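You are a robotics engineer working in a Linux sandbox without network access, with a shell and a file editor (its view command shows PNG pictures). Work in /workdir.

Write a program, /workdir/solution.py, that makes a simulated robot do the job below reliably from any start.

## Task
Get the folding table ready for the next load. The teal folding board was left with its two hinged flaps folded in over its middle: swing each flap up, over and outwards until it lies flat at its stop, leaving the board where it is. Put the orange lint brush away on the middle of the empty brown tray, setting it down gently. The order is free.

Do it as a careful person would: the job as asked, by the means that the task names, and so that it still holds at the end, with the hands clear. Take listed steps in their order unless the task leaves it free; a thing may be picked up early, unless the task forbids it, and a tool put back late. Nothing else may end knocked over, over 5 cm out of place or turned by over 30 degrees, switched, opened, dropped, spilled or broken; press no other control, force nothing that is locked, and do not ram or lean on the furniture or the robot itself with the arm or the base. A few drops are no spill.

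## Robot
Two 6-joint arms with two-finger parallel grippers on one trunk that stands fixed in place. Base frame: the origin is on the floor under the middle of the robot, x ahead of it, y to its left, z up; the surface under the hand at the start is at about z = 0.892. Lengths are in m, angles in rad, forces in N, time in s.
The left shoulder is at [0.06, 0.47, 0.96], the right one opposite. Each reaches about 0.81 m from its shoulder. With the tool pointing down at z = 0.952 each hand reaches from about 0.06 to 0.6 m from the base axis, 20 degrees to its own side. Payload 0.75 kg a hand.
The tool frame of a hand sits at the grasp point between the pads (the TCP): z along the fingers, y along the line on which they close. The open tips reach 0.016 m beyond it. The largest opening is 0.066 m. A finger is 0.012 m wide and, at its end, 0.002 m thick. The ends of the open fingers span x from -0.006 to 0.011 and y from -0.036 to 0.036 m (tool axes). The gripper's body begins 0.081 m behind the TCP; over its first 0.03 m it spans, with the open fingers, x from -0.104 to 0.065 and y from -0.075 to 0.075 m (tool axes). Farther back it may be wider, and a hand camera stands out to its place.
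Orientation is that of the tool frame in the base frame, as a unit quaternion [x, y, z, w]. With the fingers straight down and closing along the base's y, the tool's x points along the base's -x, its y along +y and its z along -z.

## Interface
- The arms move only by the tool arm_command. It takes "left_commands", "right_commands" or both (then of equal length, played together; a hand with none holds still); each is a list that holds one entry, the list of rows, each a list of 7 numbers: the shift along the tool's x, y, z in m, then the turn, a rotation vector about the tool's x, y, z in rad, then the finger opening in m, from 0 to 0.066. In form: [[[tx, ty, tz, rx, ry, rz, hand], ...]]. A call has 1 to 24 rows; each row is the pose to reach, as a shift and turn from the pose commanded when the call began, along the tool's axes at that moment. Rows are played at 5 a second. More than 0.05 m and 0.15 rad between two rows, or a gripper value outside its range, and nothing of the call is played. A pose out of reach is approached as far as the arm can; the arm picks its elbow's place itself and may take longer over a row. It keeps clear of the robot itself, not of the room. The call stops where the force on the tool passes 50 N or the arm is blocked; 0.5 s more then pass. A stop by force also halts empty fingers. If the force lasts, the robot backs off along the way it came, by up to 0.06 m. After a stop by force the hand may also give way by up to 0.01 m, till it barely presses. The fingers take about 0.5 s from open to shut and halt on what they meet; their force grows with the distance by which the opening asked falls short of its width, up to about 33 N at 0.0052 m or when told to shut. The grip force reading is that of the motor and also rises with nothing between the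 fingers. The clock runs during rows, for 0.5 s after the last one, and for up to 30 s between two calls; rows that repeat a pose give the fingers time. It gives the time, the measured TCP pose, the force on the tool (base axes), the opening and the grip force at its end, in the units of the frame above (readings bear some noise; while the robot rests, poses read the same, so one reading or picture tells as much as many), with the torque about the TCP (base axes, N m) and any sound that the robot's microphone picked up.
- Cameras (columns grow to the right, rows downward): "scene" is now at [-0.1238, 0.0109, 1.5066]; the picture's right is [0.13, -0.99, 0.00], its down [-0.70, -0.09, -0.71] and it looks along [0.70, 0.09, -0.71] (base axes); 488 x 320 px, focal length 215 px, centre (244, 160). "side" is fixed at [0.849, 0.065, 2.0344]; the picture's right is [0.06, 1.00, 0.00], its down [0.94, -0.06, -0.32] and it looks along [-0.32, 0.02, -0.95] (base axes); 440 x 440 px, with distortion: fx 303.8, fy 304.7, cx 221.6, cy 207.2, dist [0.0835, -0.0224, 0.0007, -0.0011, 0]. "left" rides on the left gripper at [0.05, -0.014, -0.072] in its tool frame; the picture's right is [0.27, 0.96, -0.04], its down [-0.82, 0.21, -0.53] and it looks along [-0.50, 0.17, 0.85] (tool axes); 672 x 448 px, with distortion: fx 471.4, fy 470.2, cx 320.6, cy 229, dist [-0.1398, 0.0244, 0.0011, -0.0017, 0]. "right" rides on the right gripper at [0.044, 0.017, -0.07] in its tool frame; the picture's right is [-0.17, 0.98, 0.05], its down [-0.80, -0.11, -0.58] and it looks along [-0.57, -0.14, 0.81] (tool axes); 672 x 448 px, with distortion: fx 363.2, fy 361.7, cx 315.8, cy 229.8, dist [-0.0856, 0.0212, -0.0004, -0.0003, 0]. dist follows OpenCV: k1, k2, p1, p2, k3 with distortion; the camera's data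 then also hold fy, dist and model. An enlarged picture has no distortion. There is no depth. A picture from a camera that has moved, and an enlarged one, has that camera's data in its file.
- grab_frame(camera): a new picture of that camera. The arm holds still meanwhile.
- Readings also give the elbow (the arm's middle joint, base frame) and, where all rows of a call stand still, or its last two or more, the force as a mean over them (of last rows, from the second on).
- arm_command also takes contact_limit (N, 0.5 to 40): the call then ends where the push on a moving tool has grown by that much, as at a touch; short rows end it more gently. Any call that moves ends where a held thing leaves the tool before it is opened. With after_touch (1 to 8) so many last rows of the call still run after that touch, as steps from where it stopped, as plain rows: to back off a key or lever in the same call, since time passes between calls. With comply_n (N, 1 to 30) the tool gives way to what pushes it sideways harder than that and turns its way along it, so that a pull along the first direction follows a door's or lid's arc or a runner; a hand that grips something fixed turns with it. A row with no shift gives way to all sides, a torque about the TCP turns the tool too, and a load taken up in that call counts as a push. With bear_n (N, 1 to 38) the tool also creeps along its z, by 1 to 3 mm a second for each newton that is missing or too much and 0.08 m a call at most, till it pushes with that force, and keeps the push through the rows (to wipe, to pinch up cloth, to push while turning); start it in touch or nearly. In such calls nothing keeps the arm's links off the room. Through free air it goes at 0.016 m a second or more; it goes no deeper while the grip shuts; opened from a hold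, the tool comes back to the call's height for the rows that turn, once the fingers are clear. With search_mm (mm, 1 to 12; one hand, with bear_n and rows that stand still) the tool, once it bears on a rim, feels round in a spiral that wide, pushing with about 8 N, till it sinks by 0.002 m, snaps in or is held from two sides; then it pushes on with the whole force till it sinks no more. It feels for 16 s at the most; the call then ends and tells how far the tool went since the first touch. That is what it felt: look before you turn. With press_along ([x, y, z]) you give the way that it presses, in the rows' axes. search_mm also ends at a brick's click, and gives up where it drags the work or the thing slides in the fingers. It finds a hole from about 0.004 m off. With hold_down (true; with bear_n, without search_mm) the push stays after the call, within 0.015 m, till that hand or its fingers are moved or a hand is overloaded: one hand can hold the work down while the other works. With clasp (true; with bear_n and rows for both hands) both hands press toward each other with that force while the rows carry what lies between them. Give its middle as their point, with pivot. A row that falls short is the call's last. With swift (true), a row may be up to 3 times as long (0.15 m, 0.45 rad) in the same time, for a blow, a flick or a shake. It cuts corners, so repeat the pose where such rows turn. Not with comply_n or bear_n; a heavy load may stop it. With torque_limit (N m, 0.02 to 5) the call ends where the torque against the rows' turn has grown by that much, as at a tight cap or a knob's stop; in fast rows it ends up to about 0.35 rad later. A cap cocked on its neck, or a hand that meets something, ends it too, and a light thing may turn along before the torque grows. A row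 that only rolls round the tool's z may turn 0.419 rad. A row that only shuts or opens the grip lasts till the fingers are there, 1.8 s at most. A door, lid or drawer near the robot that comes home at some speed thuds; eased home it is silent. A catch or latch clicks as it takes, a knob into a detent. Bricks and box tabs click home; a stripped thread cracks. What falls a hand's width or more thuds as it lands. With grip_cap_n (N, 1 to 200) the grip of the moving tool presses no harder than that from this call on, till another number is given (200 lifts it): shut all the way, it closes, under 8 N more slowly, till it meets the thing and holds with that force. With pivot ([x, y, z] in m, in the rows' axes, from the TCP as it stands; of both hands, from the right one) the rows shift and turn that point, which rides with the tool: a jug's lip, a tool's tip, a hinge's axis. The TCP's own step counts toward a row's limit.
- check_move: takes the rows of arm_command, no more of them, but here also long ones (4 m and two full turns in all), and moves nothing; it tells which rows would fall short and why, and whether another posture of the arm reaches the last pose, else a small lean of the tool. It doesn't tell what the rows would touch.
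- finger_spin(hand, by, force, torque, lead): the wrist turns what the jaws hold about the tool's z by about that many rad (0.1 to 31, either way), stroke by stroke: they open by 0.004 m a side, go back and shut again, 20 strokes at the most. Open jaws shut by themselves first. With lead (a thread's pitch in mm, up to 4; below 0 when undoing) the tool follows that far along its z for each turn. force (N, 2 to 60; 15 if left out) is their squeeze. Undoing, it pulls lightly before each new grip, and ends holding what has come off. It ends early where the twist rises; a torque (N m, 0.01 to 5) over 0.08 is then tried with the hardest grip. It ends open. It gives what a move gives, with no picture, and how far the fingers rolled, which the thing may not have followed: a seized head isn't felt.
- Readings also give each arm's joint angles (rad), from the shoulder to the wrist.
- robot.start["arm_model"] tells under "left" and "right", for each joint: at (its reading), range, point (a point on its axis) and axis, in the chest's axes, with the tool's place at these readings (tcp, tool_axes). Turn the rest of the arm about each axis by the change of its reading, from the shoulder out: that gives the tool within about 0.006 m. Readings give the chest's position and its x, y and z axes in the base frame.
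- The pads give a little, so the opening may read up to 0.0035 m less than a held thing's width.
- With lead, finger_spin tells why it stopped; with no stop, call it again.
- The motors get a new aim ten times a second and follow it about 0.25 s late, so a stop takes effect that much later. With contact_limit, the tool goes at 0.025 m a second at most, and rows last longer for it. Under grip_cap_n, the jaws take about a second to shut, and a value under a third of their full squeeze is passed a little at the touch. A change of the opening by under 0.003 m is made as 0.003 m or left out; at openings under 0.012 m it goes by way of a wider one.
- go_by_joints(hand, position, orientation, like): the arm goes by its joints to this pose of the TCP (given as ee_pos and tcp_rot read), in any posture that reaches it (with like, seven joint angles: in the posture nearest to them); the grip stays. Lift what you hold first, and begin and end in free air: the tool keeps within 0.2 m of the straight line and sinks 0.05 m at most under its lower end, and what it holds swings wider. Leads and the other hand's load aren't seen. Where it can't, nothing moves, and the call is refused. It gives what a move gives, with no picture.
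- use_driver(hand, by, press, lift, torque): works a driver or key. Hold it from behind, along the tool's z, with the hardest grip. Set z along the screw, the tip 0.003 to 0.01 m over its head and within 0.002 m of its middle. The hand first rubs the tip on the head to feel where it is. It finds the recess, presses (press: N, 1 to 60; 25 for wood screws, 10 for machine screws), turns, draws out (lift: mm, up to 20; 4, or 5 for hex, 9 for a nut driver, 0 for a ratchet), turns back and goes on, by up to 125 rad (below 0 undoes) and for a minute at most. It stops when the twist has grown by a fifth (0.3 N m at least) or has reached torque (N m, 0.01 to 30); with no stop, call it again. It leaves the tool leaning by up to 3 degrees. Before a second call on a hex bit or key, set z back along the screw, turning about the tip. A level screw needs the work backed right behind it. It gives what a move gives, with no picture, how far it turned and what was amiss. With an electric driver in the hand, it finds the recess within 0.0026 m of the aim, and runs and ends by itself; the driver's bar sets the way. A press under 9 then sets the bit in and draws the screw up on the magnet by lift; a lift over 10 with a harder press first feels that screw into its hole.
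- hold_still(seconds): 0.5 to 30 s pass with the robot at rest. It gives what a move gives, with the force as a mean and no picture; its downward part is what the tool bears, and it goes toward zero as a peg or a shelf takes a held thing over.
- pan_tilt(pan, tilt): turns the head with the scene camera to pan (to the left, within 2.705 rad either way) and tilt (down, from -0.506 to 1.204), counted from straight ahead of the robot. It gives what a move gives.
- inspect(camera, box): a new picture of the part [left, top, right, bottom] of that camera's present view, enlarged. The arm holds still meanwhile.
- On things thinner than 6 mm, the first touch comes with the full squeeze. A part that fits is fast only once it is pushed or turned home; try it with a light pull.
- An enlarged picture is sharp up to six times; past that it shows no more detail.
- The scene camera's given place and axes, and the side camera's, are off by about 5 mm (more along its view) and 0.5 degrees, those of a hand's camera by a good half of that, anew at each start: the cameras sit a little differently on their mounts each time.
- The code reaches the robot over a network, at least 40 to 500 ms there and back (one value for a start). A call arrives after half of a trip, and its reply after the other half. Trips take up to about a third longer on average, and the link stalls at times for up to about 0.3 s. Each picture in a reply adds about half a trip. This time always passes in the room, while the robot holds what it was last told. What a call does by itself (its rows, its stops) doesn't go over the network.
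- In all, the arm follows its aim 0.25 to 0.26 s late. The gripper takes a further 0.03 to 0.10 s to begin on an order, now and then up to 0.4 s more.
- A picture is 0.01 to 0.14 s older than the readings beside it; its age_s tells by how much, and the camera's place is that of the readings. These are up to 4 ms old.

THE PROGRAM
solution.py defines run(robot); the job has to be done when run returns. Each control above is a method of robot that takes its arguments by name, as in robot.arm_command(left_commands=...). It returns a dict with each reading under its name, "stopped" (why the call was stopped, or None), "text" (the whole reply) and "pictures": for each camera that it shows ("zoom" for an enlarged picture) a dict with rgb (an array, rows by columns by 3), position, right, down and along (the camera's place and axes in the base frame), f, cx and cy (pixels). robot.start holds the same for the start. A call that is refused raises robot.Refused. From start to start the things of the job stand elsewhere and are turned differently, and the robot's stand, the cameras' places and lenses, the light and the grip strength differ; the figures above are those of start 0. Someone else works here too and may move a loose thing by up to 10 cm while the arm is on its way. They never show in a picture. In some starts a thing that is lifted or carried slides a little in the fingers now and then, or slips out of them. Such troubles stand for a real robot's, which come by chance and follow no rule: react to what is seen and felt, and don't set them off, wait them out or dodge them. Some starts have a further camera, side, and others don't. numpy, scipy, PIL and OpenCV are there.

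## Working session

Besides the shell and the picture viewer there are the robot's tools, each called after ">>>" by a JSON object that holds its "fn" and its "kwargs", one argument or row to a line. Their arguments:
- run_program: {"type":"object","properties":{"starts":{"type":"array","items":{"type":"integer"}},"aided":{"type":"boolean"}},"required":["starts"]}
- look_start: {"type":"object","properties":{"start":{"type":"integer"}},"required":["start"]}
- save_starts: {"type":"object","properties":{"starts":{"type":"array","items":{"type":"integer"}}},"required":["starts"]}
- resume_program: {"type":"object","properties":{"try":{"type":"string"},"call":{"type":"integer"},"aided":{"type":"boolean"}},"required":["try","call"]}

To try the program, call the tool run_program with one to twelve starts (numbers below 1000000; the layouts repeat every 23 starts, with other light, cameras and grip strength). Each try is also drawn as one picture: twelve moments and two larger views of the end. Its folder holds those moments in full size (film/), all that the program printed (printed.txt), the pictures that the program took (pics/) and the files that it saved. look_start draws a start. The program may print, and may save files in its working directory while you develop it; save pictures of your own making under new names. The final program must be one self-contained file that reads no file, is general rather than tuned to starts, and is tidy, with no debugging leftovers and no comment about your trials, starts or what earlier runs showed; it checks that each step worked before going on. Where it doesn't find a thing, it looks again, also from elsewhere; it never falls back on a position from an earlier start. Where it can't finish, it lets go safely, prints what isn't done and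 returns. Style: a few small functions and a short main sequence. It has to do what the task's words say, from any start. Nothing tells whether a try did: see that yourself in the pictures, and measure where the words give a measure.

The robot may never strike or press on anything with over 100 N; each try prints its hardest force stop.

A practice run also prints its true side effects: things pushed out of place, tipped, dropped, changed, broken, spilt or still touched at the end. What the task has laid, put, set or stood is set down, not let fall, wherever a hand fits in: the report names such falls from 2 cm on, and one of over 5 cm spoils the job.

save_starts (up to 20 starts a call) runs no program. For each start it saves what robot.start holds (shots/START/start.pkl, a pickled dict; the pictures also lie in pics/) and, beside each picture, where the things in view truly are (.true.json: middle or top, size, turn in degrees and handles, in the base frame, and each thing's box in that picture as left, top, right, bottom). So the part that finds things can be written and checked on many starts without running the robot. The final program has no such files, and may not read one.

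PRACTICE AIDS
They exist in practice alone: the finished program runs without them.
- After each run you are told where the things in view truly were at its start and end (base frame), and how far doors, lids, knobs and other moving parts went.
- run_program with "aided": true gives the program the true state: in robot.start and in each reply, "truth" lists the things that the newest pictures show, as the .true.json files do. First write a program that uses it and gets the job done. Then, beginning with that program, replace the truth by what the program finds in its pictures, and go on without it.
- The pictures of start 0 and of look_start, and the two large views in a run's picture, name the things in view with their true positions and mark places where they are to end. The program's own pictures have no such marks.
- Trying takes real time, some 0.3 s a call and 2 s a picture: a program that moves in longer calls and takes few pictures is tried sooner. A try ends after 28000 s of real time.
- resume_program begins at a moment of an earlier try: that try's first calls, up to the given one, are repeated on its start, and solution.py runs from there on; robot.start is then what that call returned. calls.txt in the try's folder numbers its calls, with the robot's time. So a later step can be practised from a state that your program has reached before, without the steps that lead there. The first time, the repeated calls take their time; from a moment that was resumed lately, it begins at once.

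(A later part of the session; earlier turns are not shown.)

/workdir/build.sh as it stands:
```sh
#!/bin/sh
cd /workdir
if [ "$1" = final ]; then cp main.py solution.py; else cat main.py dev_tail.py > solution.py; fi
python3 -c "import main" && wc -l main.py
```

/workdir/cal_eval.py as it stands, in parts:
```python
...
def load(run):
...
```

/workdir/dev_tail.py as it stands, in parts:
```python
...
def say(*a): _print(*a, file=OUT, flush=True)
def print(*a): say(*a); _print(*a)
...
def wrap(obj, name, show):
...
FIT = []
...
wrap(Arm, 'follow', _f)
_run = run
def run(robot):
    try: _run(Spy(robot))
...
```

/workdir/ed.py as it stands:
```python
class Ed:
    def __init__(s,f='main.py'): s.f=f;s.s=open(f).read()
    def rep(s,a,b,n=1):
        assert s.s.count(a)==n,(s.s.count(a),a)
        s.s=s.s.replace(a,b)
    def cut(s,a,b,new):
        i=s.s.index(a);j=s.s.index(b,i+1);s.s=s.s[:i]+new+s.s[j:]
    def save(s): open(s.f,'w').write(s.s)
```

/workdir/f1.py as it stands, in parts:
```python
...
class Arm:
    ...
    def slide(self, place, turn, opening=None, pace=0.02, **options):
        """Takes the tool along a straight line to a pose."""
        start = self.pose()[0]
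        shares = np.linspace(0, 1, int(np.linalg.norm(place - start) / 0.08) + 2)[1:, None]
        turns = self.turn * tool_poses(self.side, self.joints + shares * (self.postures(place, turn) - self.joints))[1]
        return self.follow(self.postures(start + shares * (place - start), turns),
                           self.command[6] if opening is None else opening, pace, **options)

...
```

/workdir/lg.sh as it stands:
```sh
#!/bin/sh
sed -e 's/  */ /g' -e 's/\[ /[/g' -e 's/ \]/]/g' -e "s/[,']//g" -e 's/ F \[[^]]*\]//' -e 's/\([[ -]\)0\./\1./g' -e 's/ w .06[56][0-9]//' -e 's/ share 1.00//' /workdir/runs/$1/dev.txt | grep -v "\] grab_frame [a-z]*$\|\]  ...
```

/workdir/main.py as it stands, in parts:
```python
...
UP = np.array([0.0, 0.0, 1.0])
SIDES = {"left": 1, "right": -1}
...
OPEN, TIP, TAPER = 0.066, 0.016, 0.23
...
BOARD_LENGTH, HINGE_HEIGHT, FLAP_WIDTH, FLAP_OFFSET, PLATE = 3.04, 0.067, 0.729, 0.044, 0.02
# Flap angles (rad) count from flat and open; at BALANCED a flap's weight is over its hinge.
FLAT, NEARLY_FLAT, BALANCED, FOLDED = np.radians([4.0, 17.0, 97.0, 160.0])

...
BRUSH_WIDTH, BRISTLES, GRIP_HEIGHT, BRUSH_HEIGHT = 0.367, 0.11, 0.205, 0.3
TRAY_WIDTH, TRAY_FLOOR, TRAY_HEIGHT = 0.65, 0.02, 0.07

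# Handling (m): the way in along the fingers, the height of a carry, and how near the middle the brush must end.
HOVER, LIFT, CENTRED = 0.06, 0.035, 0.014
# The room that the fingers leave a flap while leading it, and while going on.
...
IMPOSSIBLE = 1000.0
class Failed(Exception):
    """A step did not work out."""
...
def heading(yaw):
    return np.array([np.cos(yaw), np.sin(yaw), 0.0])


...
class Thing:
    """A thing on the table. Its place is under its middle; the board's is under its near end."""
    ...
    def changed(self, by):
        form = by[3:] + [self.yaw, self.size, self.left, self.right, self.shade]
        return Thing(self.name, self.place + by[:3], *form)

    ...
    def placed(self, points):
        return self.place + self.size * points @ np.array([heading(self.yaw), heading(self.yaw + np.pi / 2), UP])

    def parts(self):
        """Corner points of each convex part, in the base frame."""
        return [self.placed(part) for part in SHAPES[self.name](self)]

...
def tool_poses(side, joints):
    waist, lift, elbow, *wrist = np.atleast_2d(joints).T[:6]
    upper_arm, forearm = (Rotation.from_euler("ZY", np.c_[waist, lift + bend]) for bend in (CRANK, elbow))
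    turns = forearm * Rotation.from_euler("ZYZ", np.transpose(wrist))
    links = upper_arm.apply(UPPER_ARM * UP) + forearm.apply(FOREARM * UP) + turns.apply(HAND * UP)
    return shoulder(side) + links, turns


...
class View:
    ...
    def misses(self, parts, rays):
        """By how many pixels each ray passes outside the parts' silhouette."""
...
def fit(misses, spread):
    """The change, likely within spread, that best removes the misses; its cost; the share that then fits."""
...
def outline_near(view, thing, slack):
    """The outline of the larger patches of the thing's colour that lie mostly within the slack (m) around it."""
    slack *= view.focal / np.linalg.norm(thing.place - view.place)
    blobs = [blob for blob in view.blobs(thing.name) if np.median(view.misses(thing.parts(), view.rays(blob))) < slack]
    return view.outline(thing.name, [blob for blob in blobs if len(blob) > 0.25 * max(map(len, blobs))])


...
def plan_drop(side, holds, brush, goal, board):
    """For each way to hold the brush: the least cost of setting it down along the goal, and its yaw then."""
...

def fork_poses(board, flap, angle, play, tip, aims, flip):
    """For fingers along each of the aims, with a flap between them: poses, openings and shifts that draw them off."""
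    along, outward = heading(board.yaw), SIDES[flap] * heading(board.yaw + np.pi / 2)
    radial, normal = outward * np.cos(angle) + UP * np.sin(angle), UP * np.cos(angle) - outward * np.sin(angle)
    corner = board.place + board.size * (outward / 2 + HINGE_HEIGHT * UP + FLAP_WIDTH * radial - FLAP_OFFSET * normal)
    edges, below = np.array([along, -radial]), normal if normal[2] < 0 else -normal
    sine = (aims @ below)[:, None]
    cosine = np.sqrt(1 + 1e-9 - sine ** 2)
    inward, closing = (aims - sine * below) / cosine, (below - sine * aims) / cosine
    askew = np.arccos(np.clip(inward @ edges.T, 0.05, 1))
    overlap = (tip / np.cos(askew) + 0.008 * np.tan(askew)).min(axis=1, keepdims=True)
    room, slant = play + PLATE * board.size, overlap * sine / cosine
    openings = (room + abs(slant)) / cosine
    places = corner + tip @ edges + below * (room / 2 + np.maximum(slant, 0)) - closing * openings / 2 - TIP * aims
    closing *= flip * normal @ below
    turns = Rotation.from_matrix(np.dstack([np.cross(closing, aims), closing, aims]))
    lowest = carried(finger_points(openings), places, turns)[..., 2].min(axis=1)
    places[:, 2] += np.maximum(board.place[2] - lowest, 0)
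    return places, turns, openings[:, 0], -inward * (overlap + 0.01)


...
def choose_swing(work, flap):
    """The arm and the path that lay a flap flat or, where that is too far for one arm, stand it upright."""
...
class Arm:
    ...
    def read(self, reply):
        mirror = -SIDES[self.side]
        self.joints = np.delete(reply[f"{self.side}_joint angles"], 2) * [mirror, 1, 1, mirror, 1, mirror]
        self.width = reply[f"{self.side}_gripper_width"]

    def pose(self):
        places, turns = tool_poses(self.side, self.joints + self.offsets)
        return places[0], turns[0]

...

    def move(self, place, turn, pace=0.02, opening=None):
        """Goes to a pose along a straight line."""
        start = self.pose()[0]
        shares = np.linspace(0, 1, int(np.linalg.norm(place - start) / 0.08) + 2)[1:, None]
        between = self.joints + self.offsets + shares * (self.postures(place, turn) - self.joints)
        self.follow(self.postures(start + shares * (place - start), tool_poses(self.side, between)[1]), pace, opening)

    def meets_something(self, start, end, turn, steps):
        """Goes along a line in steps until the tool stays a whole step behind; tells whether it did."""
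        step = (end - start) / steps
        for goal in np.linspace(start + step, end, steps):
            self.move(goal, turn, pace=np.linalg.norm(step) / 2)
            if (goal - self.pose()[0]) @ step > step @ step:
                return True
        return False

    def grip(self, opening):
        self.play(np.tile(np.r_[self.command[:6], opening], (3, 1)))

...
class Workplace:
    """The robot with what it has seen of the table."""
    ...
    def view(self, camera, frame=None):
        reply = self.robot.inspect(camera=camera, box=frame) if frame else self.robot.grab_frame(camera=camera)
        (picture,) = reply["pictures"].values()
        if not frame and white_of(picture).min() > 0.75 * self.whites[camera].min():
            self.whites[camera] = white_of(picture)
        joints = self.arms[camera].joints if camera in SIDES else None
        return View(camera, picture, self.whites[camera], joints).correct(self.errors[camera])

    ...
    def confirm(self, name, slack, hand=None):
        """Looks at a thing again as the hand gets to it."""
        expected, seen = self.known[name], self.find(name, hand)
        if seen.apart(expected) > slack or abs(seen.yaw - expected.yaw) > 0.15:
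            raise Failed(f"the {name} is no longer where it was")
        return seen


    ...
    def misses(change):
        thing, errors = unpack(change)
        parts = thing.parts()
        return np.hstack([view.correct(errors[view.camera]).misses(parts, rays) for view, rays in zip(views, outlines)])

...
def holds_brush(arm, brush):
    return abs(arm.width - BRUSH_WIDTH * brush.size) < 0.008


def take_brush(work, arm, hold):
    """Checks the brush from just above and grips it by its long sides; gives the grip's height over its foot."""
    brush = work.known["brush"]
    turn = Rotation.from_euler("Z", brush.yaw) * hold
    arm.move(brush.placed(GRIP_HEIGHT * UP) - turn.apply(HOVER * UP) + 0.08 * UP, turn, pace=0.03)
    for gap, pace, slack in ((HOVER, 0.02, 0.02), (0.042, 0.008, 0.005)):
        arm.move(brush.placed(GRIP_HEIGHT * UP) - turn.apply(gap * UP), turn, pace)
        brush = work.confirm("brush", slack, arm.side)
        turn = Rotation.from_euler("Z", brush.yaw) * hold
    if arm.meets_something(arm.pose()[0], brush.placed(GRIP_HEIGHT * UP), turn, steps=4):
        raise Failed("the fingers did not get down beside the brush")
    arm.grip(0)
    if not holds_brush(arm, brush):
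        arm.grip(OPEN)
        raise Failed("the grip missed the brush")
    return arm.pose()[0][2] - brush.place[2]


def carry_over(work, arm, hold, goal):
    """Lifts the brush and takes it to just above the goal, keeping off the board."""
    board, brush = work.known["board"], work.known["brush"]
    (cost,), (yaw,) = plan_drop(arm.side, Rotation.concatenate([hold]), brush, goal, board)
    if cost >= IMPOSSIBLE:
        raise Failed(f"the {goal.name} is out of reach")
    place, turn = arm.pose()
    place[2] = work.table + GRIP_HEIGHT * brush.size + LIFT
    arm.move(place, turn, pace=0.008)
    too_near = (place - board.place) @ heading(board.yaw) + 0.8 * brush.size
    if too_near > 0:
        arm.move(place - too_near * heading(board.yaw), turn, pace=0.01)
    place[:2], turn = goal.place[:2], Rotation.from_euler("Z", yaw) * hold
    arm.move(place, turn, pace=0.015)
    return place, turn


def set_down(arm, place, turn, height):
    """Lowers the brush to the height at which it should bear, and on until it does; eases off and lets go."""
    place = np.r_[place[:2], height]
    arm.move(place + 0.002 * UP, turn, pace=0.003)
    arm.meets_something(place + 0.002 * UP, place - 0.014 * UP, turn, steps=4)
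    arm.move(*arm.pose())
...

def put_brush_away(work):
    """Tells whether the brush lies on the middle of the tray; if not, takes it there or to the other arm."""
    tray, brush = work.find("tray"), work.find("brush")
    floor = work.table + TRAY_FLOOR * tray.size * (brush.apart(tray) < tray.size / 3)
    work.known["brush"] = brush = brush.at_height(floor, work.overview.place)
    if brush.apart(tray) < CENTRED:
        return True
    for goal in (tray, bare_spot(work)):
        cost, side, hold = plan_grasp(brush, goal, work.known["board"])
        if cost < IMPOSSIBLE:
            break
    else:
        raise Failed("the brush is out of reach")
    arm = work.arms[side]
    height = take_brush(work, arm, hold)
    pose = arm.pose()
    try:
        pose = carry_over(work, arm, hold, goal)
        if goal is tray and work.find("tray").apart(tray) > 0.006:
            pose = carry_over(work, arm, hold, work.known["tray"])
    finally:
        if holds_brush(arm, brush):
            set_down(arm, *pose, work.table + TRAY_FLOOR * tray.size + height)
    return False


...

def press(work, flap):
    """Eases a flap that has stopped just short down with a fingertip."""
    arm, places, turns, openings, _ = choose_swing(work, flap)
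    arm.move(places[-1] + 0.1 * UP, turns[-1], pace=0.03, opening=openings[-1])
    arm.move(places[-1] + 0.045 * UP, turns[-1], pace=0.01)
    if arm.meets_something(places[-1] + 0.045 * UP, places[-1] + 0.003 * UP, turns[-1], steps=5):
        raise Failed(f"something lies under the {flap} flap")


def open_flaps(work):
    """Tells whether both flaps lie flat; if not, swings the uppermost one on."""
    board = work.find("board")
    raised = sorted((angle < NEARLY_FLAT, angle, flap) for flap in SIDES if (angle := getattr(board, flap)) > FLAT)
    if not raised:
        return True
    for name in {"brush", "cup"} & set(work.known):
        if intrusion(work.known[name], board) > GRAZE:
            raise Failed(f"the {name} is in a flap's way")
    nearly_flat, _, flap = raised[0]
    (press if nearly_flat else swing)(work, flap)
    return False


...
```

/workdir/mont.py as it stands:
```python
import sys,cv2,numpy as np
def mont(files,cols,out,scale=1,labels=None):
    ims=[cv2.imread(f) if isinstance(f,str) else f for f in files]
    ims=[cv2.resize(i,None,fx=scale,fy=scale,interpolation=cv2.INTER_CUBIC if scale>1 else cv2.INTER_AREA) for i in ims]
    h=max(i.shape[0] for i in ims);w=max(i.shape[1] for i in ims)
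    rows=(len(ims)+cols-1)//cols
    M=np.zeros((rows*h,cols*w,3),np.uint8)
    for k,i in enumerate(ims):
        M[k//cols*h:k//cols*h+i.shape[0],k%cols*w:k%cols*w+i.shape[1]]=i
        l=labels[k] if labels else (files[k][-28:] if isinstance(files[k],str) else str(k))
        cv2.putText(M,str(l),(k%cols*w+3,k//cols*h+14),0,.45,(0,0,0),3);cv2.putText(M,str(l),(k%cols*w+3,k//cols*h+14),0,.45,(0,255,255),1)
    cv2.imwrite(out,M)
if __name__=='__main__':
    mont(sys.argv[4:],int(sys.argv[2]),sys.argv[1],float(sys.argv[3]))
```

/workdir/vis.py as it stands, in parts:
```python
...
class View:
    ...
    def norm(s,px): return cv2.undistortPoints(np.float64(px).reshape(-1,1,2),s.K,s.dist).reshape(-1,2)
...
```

```bash
cd /workdir && cat runs/*/printed.txt | grep -i "trouble\|slip\|left the\|stopp" | sed 's/\[[0-9]*\] t=[0-9.]*//' | cut -c1-170 | sort | uniq -c | sort -rn | head -20; cat > t_slide.py <<'E'
import pickle,sys,glob,numpy as np
from main import *
np.set_printoptions(precision=0,suppress=True,linewidth=200)
for d in sorted(sum([glob.glob('runs/%s*'%a) for a in sys.argv[1:]],[])):
    try: L=pickle.load(open(d+'/log.pkl','rb'))
    except Exception: continue
    o=[];off={s:np.zeros(6) for s in SIDES}
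    for k,kw,r in L:
        if k=='cal': off={s:kw[s][3:] for s in SIDES}
        if k=='arm_command':
            s=list(kw)[0].split('_')[0];m=-SIDES[s]
            if kw[s+'_commands'][0][-1][6]==0 and r[s+'_gripper_width']>.03:
                for t in r.get('truth',[]):
                    if t['name']=='lint brush':
                        p,R=tool_poses(s,np.delete(r[s+'_joint angles'],2)*[m,1,1,m,1,m]+off[s]);o.append([*R[0].inv().apply(t['centre']-p[0])*1e3,t['tilt']])
    o=np.array(o)
    if len(o) and (np.ptp(o,axis=0)>[5,5,5,4]).any(): print(d[5:],*o)
E
python3 t_slide.py 009 01 02
```

```text
     13 Trouble: no hand gets at the right flap.
     13     arm_command stopped in row 2 (right hand): the force on the tool changed by as much as was asked; the commanded pose now lies on the row's line, as far along as the t
     12 Trouble: the board is no longer where it was.
     11 Trouble: the brush is no longer where it was.
      9 Trouble: the fingers did not get down beside the brush.
      7     arm_command stopped in row 3 (right hand): the force on the tool changed by as much as was asked; the commanded pose now lies on the row's line, as far along as the t
      7     arm_command stopped in row 1 (right hand): the force on the tool changed by as much as was asked; the commanded pose now lies on the row's line, as far along as the t
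      6 Trouble: the cup cannot be slid farther aside.
      4     arm_command stopped in row 4 (right hand): the force on the tool changed by as much as was asked; the commanded pose now lies on the row's line, as far along as the t
      3 keys ['stopped', 'text', 't', 'left_ee_pos', 'left_tcp_rot', 'left_wrist_force', 'left_mean force', 'left_ft_torque', 'left_gripper_width', 'left_grasp_force', 'left_join
      3 keys ['stopped', 'text', 't', 'left_ee_pos', 'left_tcp_rot', 'left_wrist_force', 'left_ft_torque', 'left_gripper_width', 'left_grasp_force', 'left_joint angles', 'left_el
      3 Trouble: the right arm fell short (stopped in row 6 (right hand): the force on the tool passed its limit at 50 N (the readings are from after the stop); the commanded pos
      3 Trouble: the cup is in a flap's way.
      3     arm_command stopped in row 3 (left hand): the force on the tool changed by as much as was asked; the commanded pose now lies on the row's line, as far along as the to
      2     arm_command stopped in row 5 (right hand): the force on the tool changed by as much as was asked; the commanded pose now lies on the row's line, as far along as the t
      2     arm_command stopped in row 2 (left hand): the force on the tool changed by as much as was asked; the commanded pose now lies on the row's line, as far along as the to
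      1 t 30.8 cmd [0.42 0.36 0.87] err [0.001  0.     0.0382] [ 0.004 -0.006  0.002] F [-4.2, 1.7, -2.4] stopped in row 14 (left hand): the force on the tool changed by as much 
      1 stopped in row 14 (left hand): the force on the tool changed by as much as was asked; the commanded pose now lies on the row's line, as far along as the tool got
      1 keys ['stopped', 'text', 'taken', 'truth', 'pictures'] pics {'left': {'position': array([0.3735, 0.3568, 1.0379]), 'right': array([-0.2474,  0.9613, -0.1214]), 'down': ar
      1 keys ['stopped', 'text', 'taken', 'truth', 'pictures'] pics {'left': {'position': array([0.3735, 0.3563, 1.0393]), 'right': array([-0.2524,  0.9597, -0.1231]), 'down': ar
012_start0 [4. 8. 6. 0.] [4. 8. 6. 0.] [4. 8. 6. 0.] [10.  3.  6.  5.] [10. -4.  6.  1.] [10. -4.  6.  1.] [10. -5.  6.  0.] [10. -4.  5.  0.] [ 9. -5.  5.  0.]
012_start10 [ 1. -1.  6.  0.] [ 1. -1.  9.  0.] [ 3.  1. 13.  3.] [ 3.  2. 15.  2.] [ 3.  2. 14.  0.] [ 3.  2. 13.  0.] [ 2.  1. 14.  0.]
012_start12 [-1. -2.  7.  0.] [-1. -1.  6.  0.] [ 5.  5. 26.  5.] [ 5.  3. 26.  2.] [ 5.  4. 24.  1.] [ 5.  4. 25.  1.]
012_start18 [ 2. -6.  5.  0.] [ 2. -6.  5.  1.] [ 2. -3.  4.  0.] [ 5. -4.  3. 15.] [ 7. -3.  3. 13.] [9. 0. 4. 3.] [9. 0. 4. 3.] [ 9. -0.  4.  2.] [9. 0. 4. 2.]
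012_start9 [ 8. -3.  8.  0.] [ 8. -2.  7.  1.] [10.  2.  8.  1.] [5. 7. 8. 1.] [6. 8. 8. 1.] [6. 8. 8. 0.] [6. 9. 8. 0.] [6. 8. 8. 0.] [5. 7. 7. 0.] [4. 7. 7. 0.] [5. 8. 6. 0.] [5. 7. 7. 0.] [5. 8. 7. 0.] [5. 9. 7. 0.] [5. 8. 7. 0.] [5. 8. 8. 0.] [ 1.  8. 37.  0.] [4. 8. 8. 0.] [4. 8. 8. 0.] [3. 7. 7. 1.] [4. 7. 7. 0.] [4. 8. 7. 0.] [3. 8. 8. 0.] [3. 8. 8. 0.] [5. 8. 8. 0.] [5. 8. 8. 0.] [6. 8. 8. 1.] [5. 8. 8. 0.] [5. 8. 8. 0.] [5. 8. 8. 1.] [5. 8. 8. 1.] [5. 8. 8. 0.] [5. 8. 7. 0.] [4. 7. 8. 1.] [4. 8. 8. 0.] [4. 8. 8. 0.] [5. 9. 9. 0.] [4. 8. 8. 0.] [5. 7. 8. 0.] [5. 7. 8. 0.] [5. 7. 7. 1.] [5. 8. 8. 0.] [6. 8. 8. 0.] [6. 8. 8. 0.] [5. 8. 8. 0.] [5. 8. 9. 0.] [5. 8. 8. 0.] [5. 8. 9. 0.] [5. 8. 8. 0.] [5. 7. 8. 0.] [5. 8. 9. 0.] [5. 8. 9. 0.] [6. 8. 8. 0.] [5. 8. 6. 0.] [5. 8. 7. 1.] [5. 7. 7. 0.] [5. 7. 7. 0.] [5. 8. 8. 1.] [6. 7. 8. 1.] [4. 8. 8. 0.] [5. 7. 8. 0.] [4. 7. 8. 1.] [4. 7. 7. 0.] [5. 8. 8. 0.] [4. 8. 8. 0.] [4. 8. 8. 0.] [5. 7. 8. 0.] [5. 8. 8. 0.] [5. 8. 8. 0.] [5. 8. 9. 0.] [5. 9. 9. 0.] [4. 8. 8. 0.] [4. 8. 8. 0.] [4. 8. 8. 0.] [4. 7. 8. 0.] [4. 8. 8. 0.] [5. 8. 8. 0.] [5. 8. 8. 0.] [5. 8. 8. 0.] [5. 8. 8. 0.] [4. 8. 8. 0.] [5. 8. 8. 0.] [4. 8. 8. 0.] [5. 8. 8. 0.] [4. 8. 8. 0.] [4. 9. 9. 0.] [4. 8. 9. 0.]
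013_start19 [12. -0.  5.  0.] [12. -1.  4.  1.] [11.  1.  4.  0.] [10.  2.  6.  0.] [9. 2. 4. 0.] [10.  2.  5.  0.] [11.  1.  5.  1.] [11.  1.  5.  1.] [9. 3. 0. 0.] [8. 2. 1. 0.] [7. 3. 1. 1.] [5. 2. 2. 1.] [5. 4. 1. 0.] [5. 3. 1. 0.] [6. 3. 0. 0.] [6. 3. 0. 0.]
013_start3 [-5.  0.  6.  0.] [-5.  1.  6.  0.] [-6. -2.  5.  0.] [-5. -4.  5.  0.] [-5. -4.  5.  0.] [-5. -4.  5.  0.] [-5. -4.  5.  1.] [-5. -4.  5.  1.]
013_start4 [-1.  4.  5.  0.] [-1.  4.  6.  0.] [-1.  3.  6.  0.] [-5.  1.  6. 12.] [-4. -4.  5.  1.] [-4. -4.  6.  1.] [-4. -4.  5.  1.] [-4. -3.  4.  0.] [-4. -3.  4.  0.]
015_start0 [ 4. -8.  5.  0.] [ 3. -8.  4.  0.] [ 2. -8.  4.  0.] [ 8. -7.  4.  6.] [10. -4.  3.  1.] [10. -4.  4.  1.] [10. -4.  4.  0.] [10. -4.  4.  0.] [11. -4.  4.  0.]
015_start10 [ 0. -0.  5.  0.] [ 1. -1.  5.  1.] [3. 0. 9. 2.] [ 4.  1. 14.  4.] [ 8.  1. 19.  0.] [ 8.  2. 18.  0.] [ 8.  1. 18.  0.]
015_start3 [-7.  0.  6.  0.] [-6.  1.  5.  0.] [-7. -4.  5.  0.] [-6. -4.  5.  0.] [-6. -3.  5.  0.] [-5. -4.  4.  0.] [-6. -4.  4.  1.] [-6. -4.  5.  1.]
015_start9 [ 7. -4.  8.  0.] [ 8. -4.  8.  1.] [ 8. -4.  7.  1.] [10.  2.  8.  1.] [6. 8. 8. 1.] [5. 8. 8. 0.] [5. 8. 8. 0.] [5. 9. 8. 0.] [5. 9. 8. 0.]
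017_start1 [-4.  3.  8.  0.] [-3.  4.  9.  0.] [-9.  2. 18.  5.] [-9.  2. 16.  0.] [-10.   3.  16.   0.] [-9.  2. 16.  0.]
017_start11 [4. 3. 1. 0.] [4. 4. 1. 0.] [6. 3. 2. 0.] [4. 4. 3. 7.] [3. 3. 3. 0.] [2. 3. 2. 0.] [2. 3. 3. 1.] [2. 3. 2. 1.] [2. 3. 3. 1.]
017_start13 [ 3. -7.  7.  0.] [ 3. -8.  7.  0.] [-4. -1.  8.  9.] [0. 5. 6. 0.] [-1.  4.  7.  0.] [-0.  6.  7.  0.] [-1.  5.  6.  0.] [-1.  5.  6.  0.]
017_start15 [4. 2. 4. 0.] [3. 2. 4. 0.] [1. 3. 3. 0.] [-1.  1.  3.  1.] [-3.  1.  3.  1.] [-2.  1.  2.  1.] [-2.  1.  3.  0.] [-2.  1.  3.  0.]
017_start2 [ 1. -1.  7.  0.] [ 2. -0.  7.  0.] [ 2.  4.  8. 11.] [ 6.  9. 11.  4.] [ 5.  8. 11.  3.] [ 6.  8. 10.  2.] [ 6.  8. 11.  1.]
017_start7 [6. 4. 2. 0.] [6. 4. 3. 0.] [ 5. -1.  2.  0.] [ 5. -1.  2.  0.] [ 5. -0.  1.  0.] [ 5. -1.  1.  1.] [ 5. -0.  1.  1.]
017_start8 [ 5. -0.  6.  0.] [5. 1. 7. 0.] [ 4.  1.  6. 13.] [5. 1. 6. 1.] [6. 0. 7. 1.] [4. 0. 7. 1.] [5. 0. 6. 1.] [5. 0. 6. 1.]
018_start11 [5. 3. 2. 0.] [6. 3. 1. 0.] [6. 4. 2. 1.] [4. 4. 3. 8.] [3. 4. 3. 0.] [3. 3. 4. 0.] [3. 3. 4. 0.] [3. 4. 3. 0.] [3. 3. 3. 1.]
018_start15 [3. 3. 3. 0.] [3. 2. 4. 0.] [-0.  3.  3.  1.] [-3.  2.  3.  1.] [-3.  1.  3.  1.] [-3.  2.  2.  1.] [-3.  1.  3.  1.] [-3.  1.  3.  0.]
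018_start17 [0. 0. 5. 0.] [ 1. -0.  5.  1.] [1. 1. 5. 1.] [ 2.  2.  6. 11.] [3. 3. 5. 1.] [3. 3. 5. 0.] [3. 4. 4. 1.] [3. 4. 4. 1.] [2. 5. 4. 1.]
018_start2 [-3. -2.  5.  0.] [-3. -1.  6.  0.] [-1. -6.  8.  1.] [ 5. -9.  8.  0.] [ 5. -7.  8.  0.] [ 6. -8.  7.  0.] [ 5. -8.  7.  0.] [ 6. -8.  6.  0.]
019_start23 [ 5. -5.  3.  0.] [ 4. -5.  3.  1.] [ 4. -5.  3.  1.] [ 6. -4.  3.  5.] [ 7. -2.  3.  0.] [ 8. -1.  3.  0.] [ 7. -3.  3.  0.] [ 7. -2.  2.  0.] [ 6. -3.  2.  1.]
019_start28 [3. 0. 6. 0.] [3. 0. 8. 1.] [ 3. -0.  7.  2.] [ 5. -1. 13.  1.] [ 4. -0. 13.  0.] [ 6.  0. 13.  0.] [ 6.  1. 13.  0.]
019_start35 [-5. -1.  4.  1.] [-5. -1.  3.  0.] [-3.  3.  3.  3.] [0. 5. 3. 1.] [0. 5. 2. 1.] [-0.  5.  1.  1.] [-1.  5.  1.  2.] [-1.  5.  1.  2.]
019_start41 [ 4. -4.  4.  1.] [ 3. -4.  4.  1.] [ 3. -2.  3.  1.] [ 5. -4.  3. 15.] [ 9. -2.  2. 14.] [11. -0.  2.  1.] [10.  0.  3.  1.] [10.  0.  3.  1.] [10. -1.  2.  0.] [10. -0.  2.  0.]
019_start42 [11. -1.  3.  0.] [11. -1.  4.  1.] [9. 1. 4. 0.] [10.  1.  6.  0.] [8. 2. 6. 0.] [10.  1.  6.  0.] [9. 1. 6. 0.] [8. 2. 3. 0.] [9. 2. 3. 0.] [6. 2. 3. 1.] [5. 3. 4. 0.] [5. 3. 4. 0.] [4. 4. 3. 0.] [4. 3. 3. 0.] [4. 3. 3. 0.]
020_start25 [4. 0. 8. 0.] [3. 1. 9. 1.] [ 4.  6.  6. 12.] [7. 7. 5. 0.] [7. 8. 5. 0.] [6. 7. 5. 0.] [6. 7. 5. 0.] [7. 8. 5. 0.] [6. 7. 5. 0.]
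020_start26 [-6.  0.  6.  0.] [-6.  0.  6.  0.] [-6. -5.  8.  1.] [-6. -5.  7.  1.] [-6. -4.  7.  0.] [-6. -5.  7.  0.] [-6. -5.  7.  0.]
020_start30 [8. 2. 4. 0.] [8. 3. 4. 1.] [8. 1. 3. 0.] [ 7. -1.  3.  0.] [ 7. -2.  3.  1.] [ 7. -2.  2.  1.] [ 7. -2.  2.  1.] [ 6. -2.  2.  1.]
020_start31 [ 5. -0.  5.  0.] [ 5. -1.  5.  0.] [ 4.  0.  5. 12.] [4. 0. 6. 1.] [5. 0. 5. 1.] [4. 1. 6. 1.] [4. 0. 6. 1.] [4. 0. 6. 1.]
020_start32 [ 8. -3.  8.  0.] [ 8. -2.  7.  0.] [8. 3. 7. 0.] [5. 8. 7. 0.] [5. 7. 7. 0.] [5. 7. 7. 0.] [5. 7. 7. 0.] [5. 7. 7. 0.]
020_start34 [ 7.  1. -0.  0.] [ 7.  2. -0.  1.] [ 7.  1. -0.  1.] [ 7. -2.  1. 15.] [ 3. -3.  2.  1.] [ 2. -2.  1.  1.] [ 3. -2.  1.  1.] [ 3. -2.  1.  0.] [ 3. -3.  0.  0.]
020_start36 [ 3. -7.  4.  0.] [ 4. -8.  5.  0.] [-2. -1.  5.  9.] [-0.  3.  5.  1.] [-1.  3.  5.  1.] [-0.  3.  5.  0.] [-1.  3.  5.  0.] [-0.  3.  5.  0.]
020_start37 [ 1. -1.  6.  0.] [ 3. -1. 21.  0.] [ 4. -1. 25.  1.] [ 4. -2. 25.  0.] [ 4. -2. 25.  0.] [ 4. -2. 25.  1.] [ 5. -1. 25.  0.] [ 6. -1. 24.  0.] [ 5. -1. 24.  0.]
020_start38 [ 3. -4.  2.  0.] [ 3. -4.  1.  1.] [ 1. -2.  2.  2.] [-0.  1.  2.  1.] [1. 0. 2. 1.] [-0.  1.  1.  0.] [0. 1. 1. 0.] [0. 1. 1. 0.]
020_start39 [ 6. -4.  4.  0.] [ 7. -5.  5.  0.] [11. -5.  3.  1.] [10. -6.  3.  0.] [11. -5.  3.  0.] [11. -6.  3.  0.] [10. -5.  3.  0.]
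```

View /workdir/v/p.png

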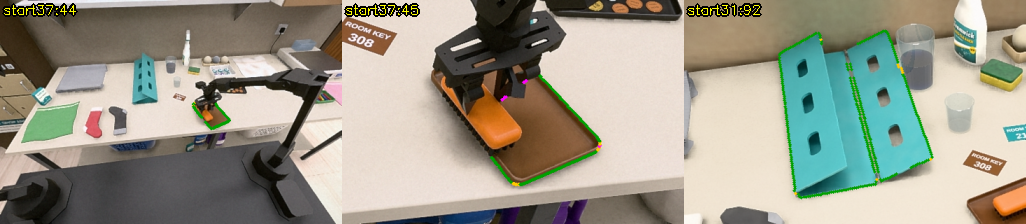

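```bash
cd /workdir && cp main.py main_020.py && python3 - <<'E'
from ed import Ed
e=Ed()
e.rep('np.radians([4.0, 17.0, 97.0, 160.0])','np.radians([4.0, 32.0, 97.0, 160.0])')
e.rep('HOVER, LIFT, CENTRED = 0.06, 0.035, 0.014','HOVER, LIFT, CENTRED = 0.06, 0.043, 0.014')
e.cut('def fork_poses(','    sine = (aims @ below)','''def flap_frame(board, flap, angle):
    """A flap's near outer corner, the ways along its edges from there, and the normal that is up when it lies open."""
    along, outward = heading(board.yaw), SIDES[flap] * heading(board.yaw + np.pi / 2)
    radial, normal = outward * np.cos(angle) + UP * np.sin(angle), UP * np.cos(angle) - outward * np.sin(angle)
    corner = board.place + board.size * (outward / 2 + HINGE_HEIGHT * UP + FLAP_WIDTH * radial - FLAP_OFFSET * normal)
    return corner, np.array([along, -radial]), normal


def fork_poses(board, flap, angle, play, tip, aims, flip):
    """For fingers along each of the aims, with a flap between them: poses, openings and shifts that draw them off."""
    corner, edges, normal = flap_frame(board, flap, angle)
    below = normal if normal[2] < 0 else -normal
''')
e.cut('def press(work','def open_flaps','''def press(work, flap):
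    """Eases a flap that has stopped short down with a fingertip."""
    arm, places, turns, openings, _ = choose_swing(work, flap)
    board = work.known["board"]
    raised, flat = (flap_frame(board, flap, angle)[0] for angle in (getattr(board, flap), 0))
    above = places[-1] + raised - flat + 0.02 * UP
    arm.move(above + 0.06 * UP, turns[-1], pace=0.03, opening=openings[-1])
    arm.move(above, turns[-1], pace=0.01)
    if arm.meets_something(above, places[-1] + 0.003 * UP, turns[-1], stride=0.015):
        raise Failed(f"something lies under the {flap} flap")


''')
e.cut('    def meets_something(','    def grip(','''    def meets_something(self, start, end, turn, stride):
        """Goes along a line in strides until the tool stays a whole one behind; tells whether it did."""
        length = np.linalg.norm(end - start)
        for goal in np.linspace(start, end, round(length / stride + 0.25) + 1)[1:]:
            self.move(goal, turn, pace=stride / 2)
            if (goal - self.pose()[0]) @ (end - start) > stride * length:
                return True
        return False

''')
e.cut('def take_brush(','def put_brush_away','''def take_brush(work, arm, hold):
    """Checks the brush from just above and grips it by its long sides."""
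    brush = work.known["brush"]
    turn = Rotation.from_euler("Z", brush.yaw) * hold
    arm.move(brush.placed(GRIP_HEIGHT * UP) - turn.apply(HOVER * UP) + 0.08 * UP, turn, pace=0.03)
    for gap, pace, slack in ((HOVER, 0.02, 0.02), (0.042, 0.008, 0.005)):
        arm.move(brush.placed(GRIP_HEIGHT * UP) - turn.apply(gap * UP), turn, pace)
        brush = work.confirm("brush", slack, arm.side)
        turn = Rotation.from_euler("Z", brush.yaw) * hold
    if arm.meets_something(arm.pose()[0], brush.placed(GRIP_HEIGHT * UP), turn, stride=0.011):
        raise Failed("the fingers did not get down beside the brush")
    arm.grip(0)
    if not holds_brush(arm, brush):
        arm.grip(OPEN)
        raise Failed("the grip missed the brush")


def hang(work, arm, hold):
    """How far the foot of the held brush is below the grasp point, seen by the hand's camera, for it may slide."""
    (place, turn), brush, view = arm.pose(), work.known["brush"], work.view(arm.side)
    usual = GRIP_HEIGHT * brush.size
    brush = replace(brush, place=place - usual * UP, yaw=(turn * hold.inv()).as_euler("ZYX")[0])
    try:
        rays = outline_near(view, brush, 0.03)
    except Failed:
        return usual + SLIDE
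    change = fit(lambda by: view.misses(brush.changed(by).parts(), rays), [0.01, 0.01, SLIDE, 0.1, 0, 0, 0, 0])[0]
    return usual - change[2]


def carry_over(work, arm, hold, goal):
    """Lifts the brush and takes it to just above the goal, keeping off the board and making up for slides."""
    board, brush = work.known["board"], work.known["brush"]
    (cost,), (yaw,) = plan_drop(arm.side, Rotation.concatenate([hold]), brush, goal, board)
    if cost >= IMPOSSIBLE:
        raise Failed(f"the {goal.name} is out of reach")
    place, turn = arm.pose()
    too_near = max((place - board.place) @ heading(board.yaw) + 0.8 * brush.size, 0)
    end = goal.place, Rotation.from_euler("Z", yaw) * hold
    legs = [(place, turn, 1), (place - too_near * heading(board.yaw), turn, 1), (*end, 0.3), (*end, 0.4), (*end, 1)]
    for place, turn, share in legs:
        place = np.r_[place[:2], work.table + LIFT + hang(work, arm, hold)]
        arm.move(place, turn, pace=0.012, share=share)
        if not holds_brush(arm, brush):
            raise Failed("the brush slipped out of the fingers")
    return place, turn


def set_down(arm, place, turn, height):
    """Lowers the brush to the height at which it should bear, and on until it does; eases off and lets go."""
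    place = np.r_[place[:2], height]
    arm.move(place + 0.004 * UP, turn, pace=0.003)
    arm.meets_something(place + 0.004 * UP, place - 0.016 * UP, turn, stride=0.004)
    arm.move(*arm.pose())
    arm.grip(min(arm.width + 0.018, OPEN))


''')
e.rep('''    height = take_brush(work, arm, hold)
''','''    take_brush(work, arm, hold)
''')
e.rep('work.table + TRAY_FLOOR * tray.size + height)','work.table + TRAY_FLOOR * tray.size + hang(work, arm, hold))')
e.rep('''    def move(self, place, turn, pace=0.02, opening=None):
        """Goes to a pose along a straight line."""
        start = self.pose()[0]
        shares = np.linspace(0, 1, int(np.linalg.norm(place - start) / 0.08) + 2)[1:, None]
''','''    def move(self, place, turn, pace=0.02, opening=None, share=1):
        """Goes to a pose, or a share of the way there, along a straight line."""
        start = self.pose()[0]
        shares = np.linspace(0, share, int(share * np.linalg.norm(place - start) / 0.08) + 2)[1:, None]
''')
e.rep('''# Handling (m): the way in along the fingers, the height of a carry, and how near the middle the brush must end.
HOVER, LIFT, CENTRED = 0.06, 0.043, 0.014''','''# Handling (m): the way in along the fingers, a carry's height, a slide in the grip, the brush's leeway on the tray.
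HOVER, LIFT, SLIDE, CENTRED = 0.06, 0.043, 0.01, 0.014''')
e.save()
d=Ed('dev_tail.py')
d.rep("_run = run\n","""def _h(o, w, arm, hold):
    t = LAST.get('lint brush'); say('   HANG %.1f' % (o * 1e3), 'true %.1f' % ((arm.pose()[0][2] - t['centre'][2] + 0.15 * w.known['brush'].size) * 1e3) if t else '', 'cost %.1f share %.2f' % FIT[-1][1:], (FIT[-1][0][:4] * 1e3).round())
wrap(None, 'hang', _h)
_run = run
""")
d.save()
E
./build.sh; awk 'length>120{print FILENAME": "FNR": "length}' main.py
```

```text
893 main.py
```

>>> {"fn": "run_program", "kwargs": {
  "starts": [31,37,28],
  "aided": true
}}

```text
start 31: the program ran to its end; ended at 259 s after 135 calls; force stops 0; side effects: none; picture: runs/021_start31/film.png
truly, at the start (base frame, m): folding board right flap middle [0.836, 0.084, 0.863], turned to 140.8 degrees (shut 0.0, open 160.0); folding board left flap middle [0.831, 0.147, 0.846], turned to 160.0 degrees (shut 0.0, open 160.0); lint brush middle [0.451, 0.069, 0.825], turned 49.0 degrees; amenity tray middle [0.475, -0.246, 0.814], turned 108.0 degrees; sock pair middle [0.459, 0.246, 0.816]; sock pair middle [0.453, 0.384, 0.816]; room key card middle [0.616, -0.201, 0.808], turned -126.0 degrees
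truly, at the end (base frame, m): folding board right flap middle [0.85, -0.013, 0.811], turned to -0.0 degrees (shut 0.0, open 160.0); folding board left flap middle [0.821, 0.268, 0.811], turned to -0.0 degrees (shut 0.0, open 160.0); lint brush middle [0.478, -0.246, 0.829], turned -72.0 degrees; amenity tray middle [0.475, -0.246, 0.814], turned 108.0 degrees
truly, parts that move: folding board right flap turns from 0 (shut) to 160 (open) degrees: 140.8 at the start, -0 to 140.8 on the way, -0 at the end; folding board left flap turns from 0 (shut) to 160 (open) degrees: 160 at the start, -0 to 160 on the way, -0 at the end
   [115] t=225.8 arm_command ['heard: thud']
   [125] t=249.4 arm_command ['heard: thud']

start 37: the program ran to its end; ended at 275 s after 122 calls; force stops 0; side effects: none; picture: runs/021_start37/film.png
truly, at the start (base frame, m): folding board right flap middle [0.799, 0.021, 0.861], turned to 140.8 degrees (shut 0.0, open 160.0); folding board left flap middle [0.799, 0.084, 0.844], turned to 160.0 degrees (shut 0.0, open 160.0); lint brush middle [0.395, 0.011, 0.824], turned -158.0 degrees; amenity tray middle [0.401, -0.274, 0.813], turned -162.0 degrees; sock pair middle [0.439, 0.214, 0.815]; sock pair middle [0.444, 0.352, 0.815]; room key card middle [0.585, -0.167, 0.807], turned -125.0 degrees; dosing cup middle [0.704, -0.169, 0.838], turned 39.0 degrees; room key card middle [0.59, -0.376, 0.807], turned -108.0 degrees
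truly, at the end (base frame, m): folding board right flap middle [0.805, -0.083, 0.81], turned to -0.0 degrees (shut 0.0, open 160.0); folding board left flap middle [0.799, 0.196, 0.81], turned to -0.0 degrees (shut 0.0, open 160.0); lint brush middle [0.404, -0.274, 0.828], turned -163.0 degrees; amenity tray middle [0.403, -0.274, 0.813], turned -162.0 degrees
truly, parts that move: folding board right flap turns from 0 (shut) to 160 (open) degrees: 140.8 at the start, -0 to 140.8 on the way, -0 at the end; folding board left flap turns from 0 (shut) to 160 (open) degrees: 160 at the start, -0 to 160 on the way, -0 at the end
   [96] t=205.9 arm_command ['heard: thud']
   [114] t=264.2 arm_command ['heard: thud']

start 28: the program ran to its end; ended at 215 s after 108 calls; force stops 0; side effects: none; picture: runs/021_start28/film.png
truly, at the start (base frame, m): folding board right flap middle [0.846, 0.353, 0.971], turned to 140.8 degrees (shut 0.0, open 160.0); folding board left flap middle [0.838, 0.426, 0.952], turned to 160.0 degrees (shut 0.0, open 160.0); lint brush middle [0.345, 0.308, 0.928], turned 165.0 degrees; amenity tray middle [0.518, 0.067, 0.916], turned -71.0 degrees; sock pair middle [0.414, 0.523, 0.918]; sock pair middle [0.401, 0.679, 0.918]
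truly, at the end (base frame, m): folding board right flap middle [0.861, 0.232, 0.912], turned to -0.0 degrees (shut 0.0, open 160.0); folding board left flap middle [0.823, 0.556, 0.912], turned to -0.0 degrees (shut 0.0, open 160.0); lint brush middle [0.507, 0.077, 0.932], turned 114.0 degrees; amenity tray middle [0.505, 0.075, 0.916], turned -66.0 degrees; sock pair middle [0.393, 0.515, 0.918]; sock pair middle [0.401, 0.679, 0.918]
truly, parts that move: folding board right flap turns from 0 (shut) to 160 (open) degrees: 140.8 at the start, -0 to 140.8 on the way, -0 at the end; folding board left flap turns from 0 (shut) to 160 (open) degrees: 160 at the start, -0 to 160 on the way, -0 at the end
   [82] t=149.8 arm_command ['heard: thud']
```

```bash
cd /workdir && python3 sm.py 021; grep -h HANG runs/021*/dev.txt
```

```text
021_start28 F35 cal ['0.98'] board [ 1. -2.] 0.6deg brush [2. 2.] tray:15mm/5 sock:22mm/0 | r:l+1/E:6.8 l:l-1/s:8.5 | tl | fails 1 [('tray', 0.79), ('tray', 0.79), ('tray', 0.74)]
021_start31 F36 cal ['0.99'] board [2. 5.] 1.4deg brush [3. 0.] sock:38mm/0 beaker:8mm/-1 | r:l+1/^:2.2 r:r+1/e:2.8 l:l+1/E:12.7 r:r-1/e:5.4 | tr | fails 1 
021_start37 F34 cal ['0.99'] board [ 3. -2.] 1.8deg brush [1. 0.] sock:13mm/0 beaker:22mm/-7 | r:l+1/^:2.2 r:r+1/e:3.1 l:l-1/E:11.9 | tr | fails 1 
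   HANG 27.7 true 27.2 cost 107.9 share 0.59 [ 3. -1. -1. -5.]
   HANG 28.7 true 27.9 cost 127.0 share 0.67 [-2.  0. -2. -9.]
   HANG 28.3 true 27.7 cost 115.2 share 0.70 [-0. -0. -1. -7.]
   HANG 31.1 true 28.0 cost 176.3 share 0.50 [  3.   1.  -4. -63.]
   HANG 32.4 true 28.1 cost 106.9 share 0.60 [  6.  -1.  -5. -71.]
   HANG 30.2 true 28.9 cost 46.1 share 0.76 [  3.  -7.  -3. -13.]
   HANG 23.4 true 22.1 cost 91.2 share 0.74 [-0. -0. -0.  2.]
   HANG 22.4 true 22.1 cost 82.4 share 0.74 [ 1. -0.  1.  2.]
   HANG 23.3 true 22.5 cost 81.0 share 0.75 [ 1. -0. -0.  2.]
   HANG 26.0 true 22.2 cost 275.4 share 0.24 [-12.  -5.  -3.  -9.]
   HANG 19.3 true 21.8 cost 294.6 share 0.26 [-28.  11.   4. -43.]
   HANG 23.0 true 22.3 cost 48.8 share 0.82 [-1. -0.  0. -1.]
   HANG 21.9 true 21.1 cost 96.3 share 0.67 [2. 1. 3. 0.]
   HANG 21.1 true 20.1 cost 95.9 share 0.63 [ 2.  0.  3. -1.]
   HANG 21.5 true 21.0 cost 99.4 share 0.61 [2. 0. 3. 0.]
   HANG 22.0 true 21.4 cost 103.6 share 0.63 [ 1. -0.  3.  5.]
   HANG 21.8 true 21.2 cost 159.1 share 0.55 [0. 0. 3. 4.]
   HANG 23.3 true 22.6 cost 195.0 share 0.44 [ 1. -0.  1.  7.]
```

```bash
cd /workdir && cat > t_hang.py <<'E'
import pickle,sys,glob,cv2,numpy as np,rv,main
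from main import *
from mont import mont
ims=[];lab=[];F=[];of=main.fit
def f(m,s): o=of(m,s);F.append((m,o));return o
main.fit=f;oo=main.outline_near
def g(*a): r=oo(*a);F.append(r);return r
main.outline_near=g
for d in sorted(sum([glob.glob('runs/%s*'%a) for a in sys.argv[2:]],[])):
    L=pickle.load(open(d+'/log.pkl','rb'))
    class R: start=L[0][2]
    w=Workplace(R);n=0;o=[];t=None
    for k,kw,r in L:
        if k in('arm_command','grab_frame','inspect','go_by_joints','pan_tilt'):
            n+=1;t=([x for x in r.get('truth',[]) if x['name']=='lint brush']+[t])[0]
        if k=='cal':
            w.errors=kw
            for s in SIDES: w.arms[s].offsets=kw[s][3:]
        if k=='match' and r['name']=='brush':
            w.known['brush']=b=Thing(**r)
            if kw[0] in SIDES: hold=Rotation.from_euler('Z',-b.yaw)*w.arms[kw[0]].pose()[1]
        if k in('arm_command','go_by_joints'):
            for a in w.arms.values(): a.read(r)
        if k=='grab_frame':
            R.grab_frame=staticmethod(lambda **kw:r);c=kw['camera']
            if c in SIDES and 'brush' in w.known and holds_brush(w.arms[c],b):
                h=hang(w,w.arms[c],hold);tr=w.arms[c].pose()[0][2]-t['centre'][2]+.15*b.size if t else 0
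                (m,(ch,cost,sh)),rays=F[-1],F[-2];o.append('%.0f%+.1f/%.2f'%(tr*1e3,(h-tr)*1e3,sh))
                if sh<float(sys.argv[1]):
                    v=w.view(c);im=list(r['pictures'].values())[0]['rgb'][:,:,::-1].copy()
                    px=cv2.projectPoints(np.c_[rays,np.ones(len(rays))],np.zeros(3),np.zeros(3),v.lens,v.distortion)[0][:,0]
                    for p,e in zip(px,m(ch)): cv2.circle(im,tuple(np.int32(p).tolist()),3,(0,160,0) if abs(e)<3 else (255,255,0) if abs(e)<8 else (255,0,255),-1)
                    ims.append(im);lab.append('%s:%d'%(d[14:],n))
            else: w.view(c)
    print(d[5:],*o)
if ims: mont(ims[:9],3,'v/p.png',.55,lab[:9])
E
python3 t_hang.py 0.6 021; ./lg.sh 021_start31 | sed -n '/PLAN swing left/,$p' | grep -v match | cut -c1-200 | sed -n '1p;8,30p'
```

```text
021_start28 27+0.5/0.59 28+0.8/0.67 28+0.6/0.70 28+3.0/0.50 28+4.3/0.60 29+1.3/0.76
021_start31 22+1.2/0.74 22+0.3/0.74 23+0.8/0.75 22+3.7/0.24 22-2.5/0.26 22+0.7/0.82
021_start37 21+0.8/0.67 20+1.0/0.63 21+0.5/0.61 21+0.6/0.63 21+0.6/0.55 23+0.7/0.44
PLAN swing left l+1/E:12.7 l-1/E:12.7 l+1/e:14.1 l-1/e:14.1 yaw/dip 6/34 17/29 17/34 6/46 -6/46 6/46 28/46 open 53
 [111] t=212 l [.591 .207 .89] err [.1 -.3 -2.8] w .0281 (right (19.3 [.839 .047])) (left (73.7 [.823 .207]))
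 [112] t=215 l [.589 .237 .866] err [-.1 1.5 -.7] w .0384 (right (19.2 [.839 .047])) (left (44.5 [.823 .207]))
 [113] t=218 l [.594 .247 .837] err [1. 1.9 .] w .0502 (left (16.6 [.823 .207]))
 [114] t=222 l [.589 .254 .838] err [.7 5. .1] w .0529 (right (17.5 [.843 .047])) (left (15.8 [.827 .207]))
 [115] t=225.8 arm_command [heard: thud]
 [115] t=226 l [.565 .238 .838] err [2. 1.9 .2] w .0529 (right (17.2 [.843 .047])) (left (-.0 [.827 .207]))
 [116] t=228 l [.505 .241 .979] err [-1.9 -2.6 -2.9] w .0641
PLAN swing right r-1/e:5.4 r+1/e:5.8 r-1/s:6.4 r+1/s:6.7 yaw/dip 46/46 40/46 open 60
 [122] t=246 r [.626 -.06 .958] err [-1. .4 -.9] w .0597
 [123] t=248 r [.626 -.06 .898] err [-.6 .4 -.4] w .0597
 [124] t=248 r [.626 -.06 .885] err [-.3 .9 -.3] w .0597
 [125] t=249.4 arm_command [heard: thud]
 [125] t=249 r [.626 -.061 .871] err [1. -.2 -.] w .0597 (right (-.0 [.843 .047]))
 [126] t=250 r [.626 -.062 .857] err [. -.3 .9] w .0597
 [127] t=251 r [.626 -.063 .844] err [.6 -.2 1.7] w .0597
 [128] t=255 r [.567 -.113 1.008] err [1.9 -1.8 1.1]
```

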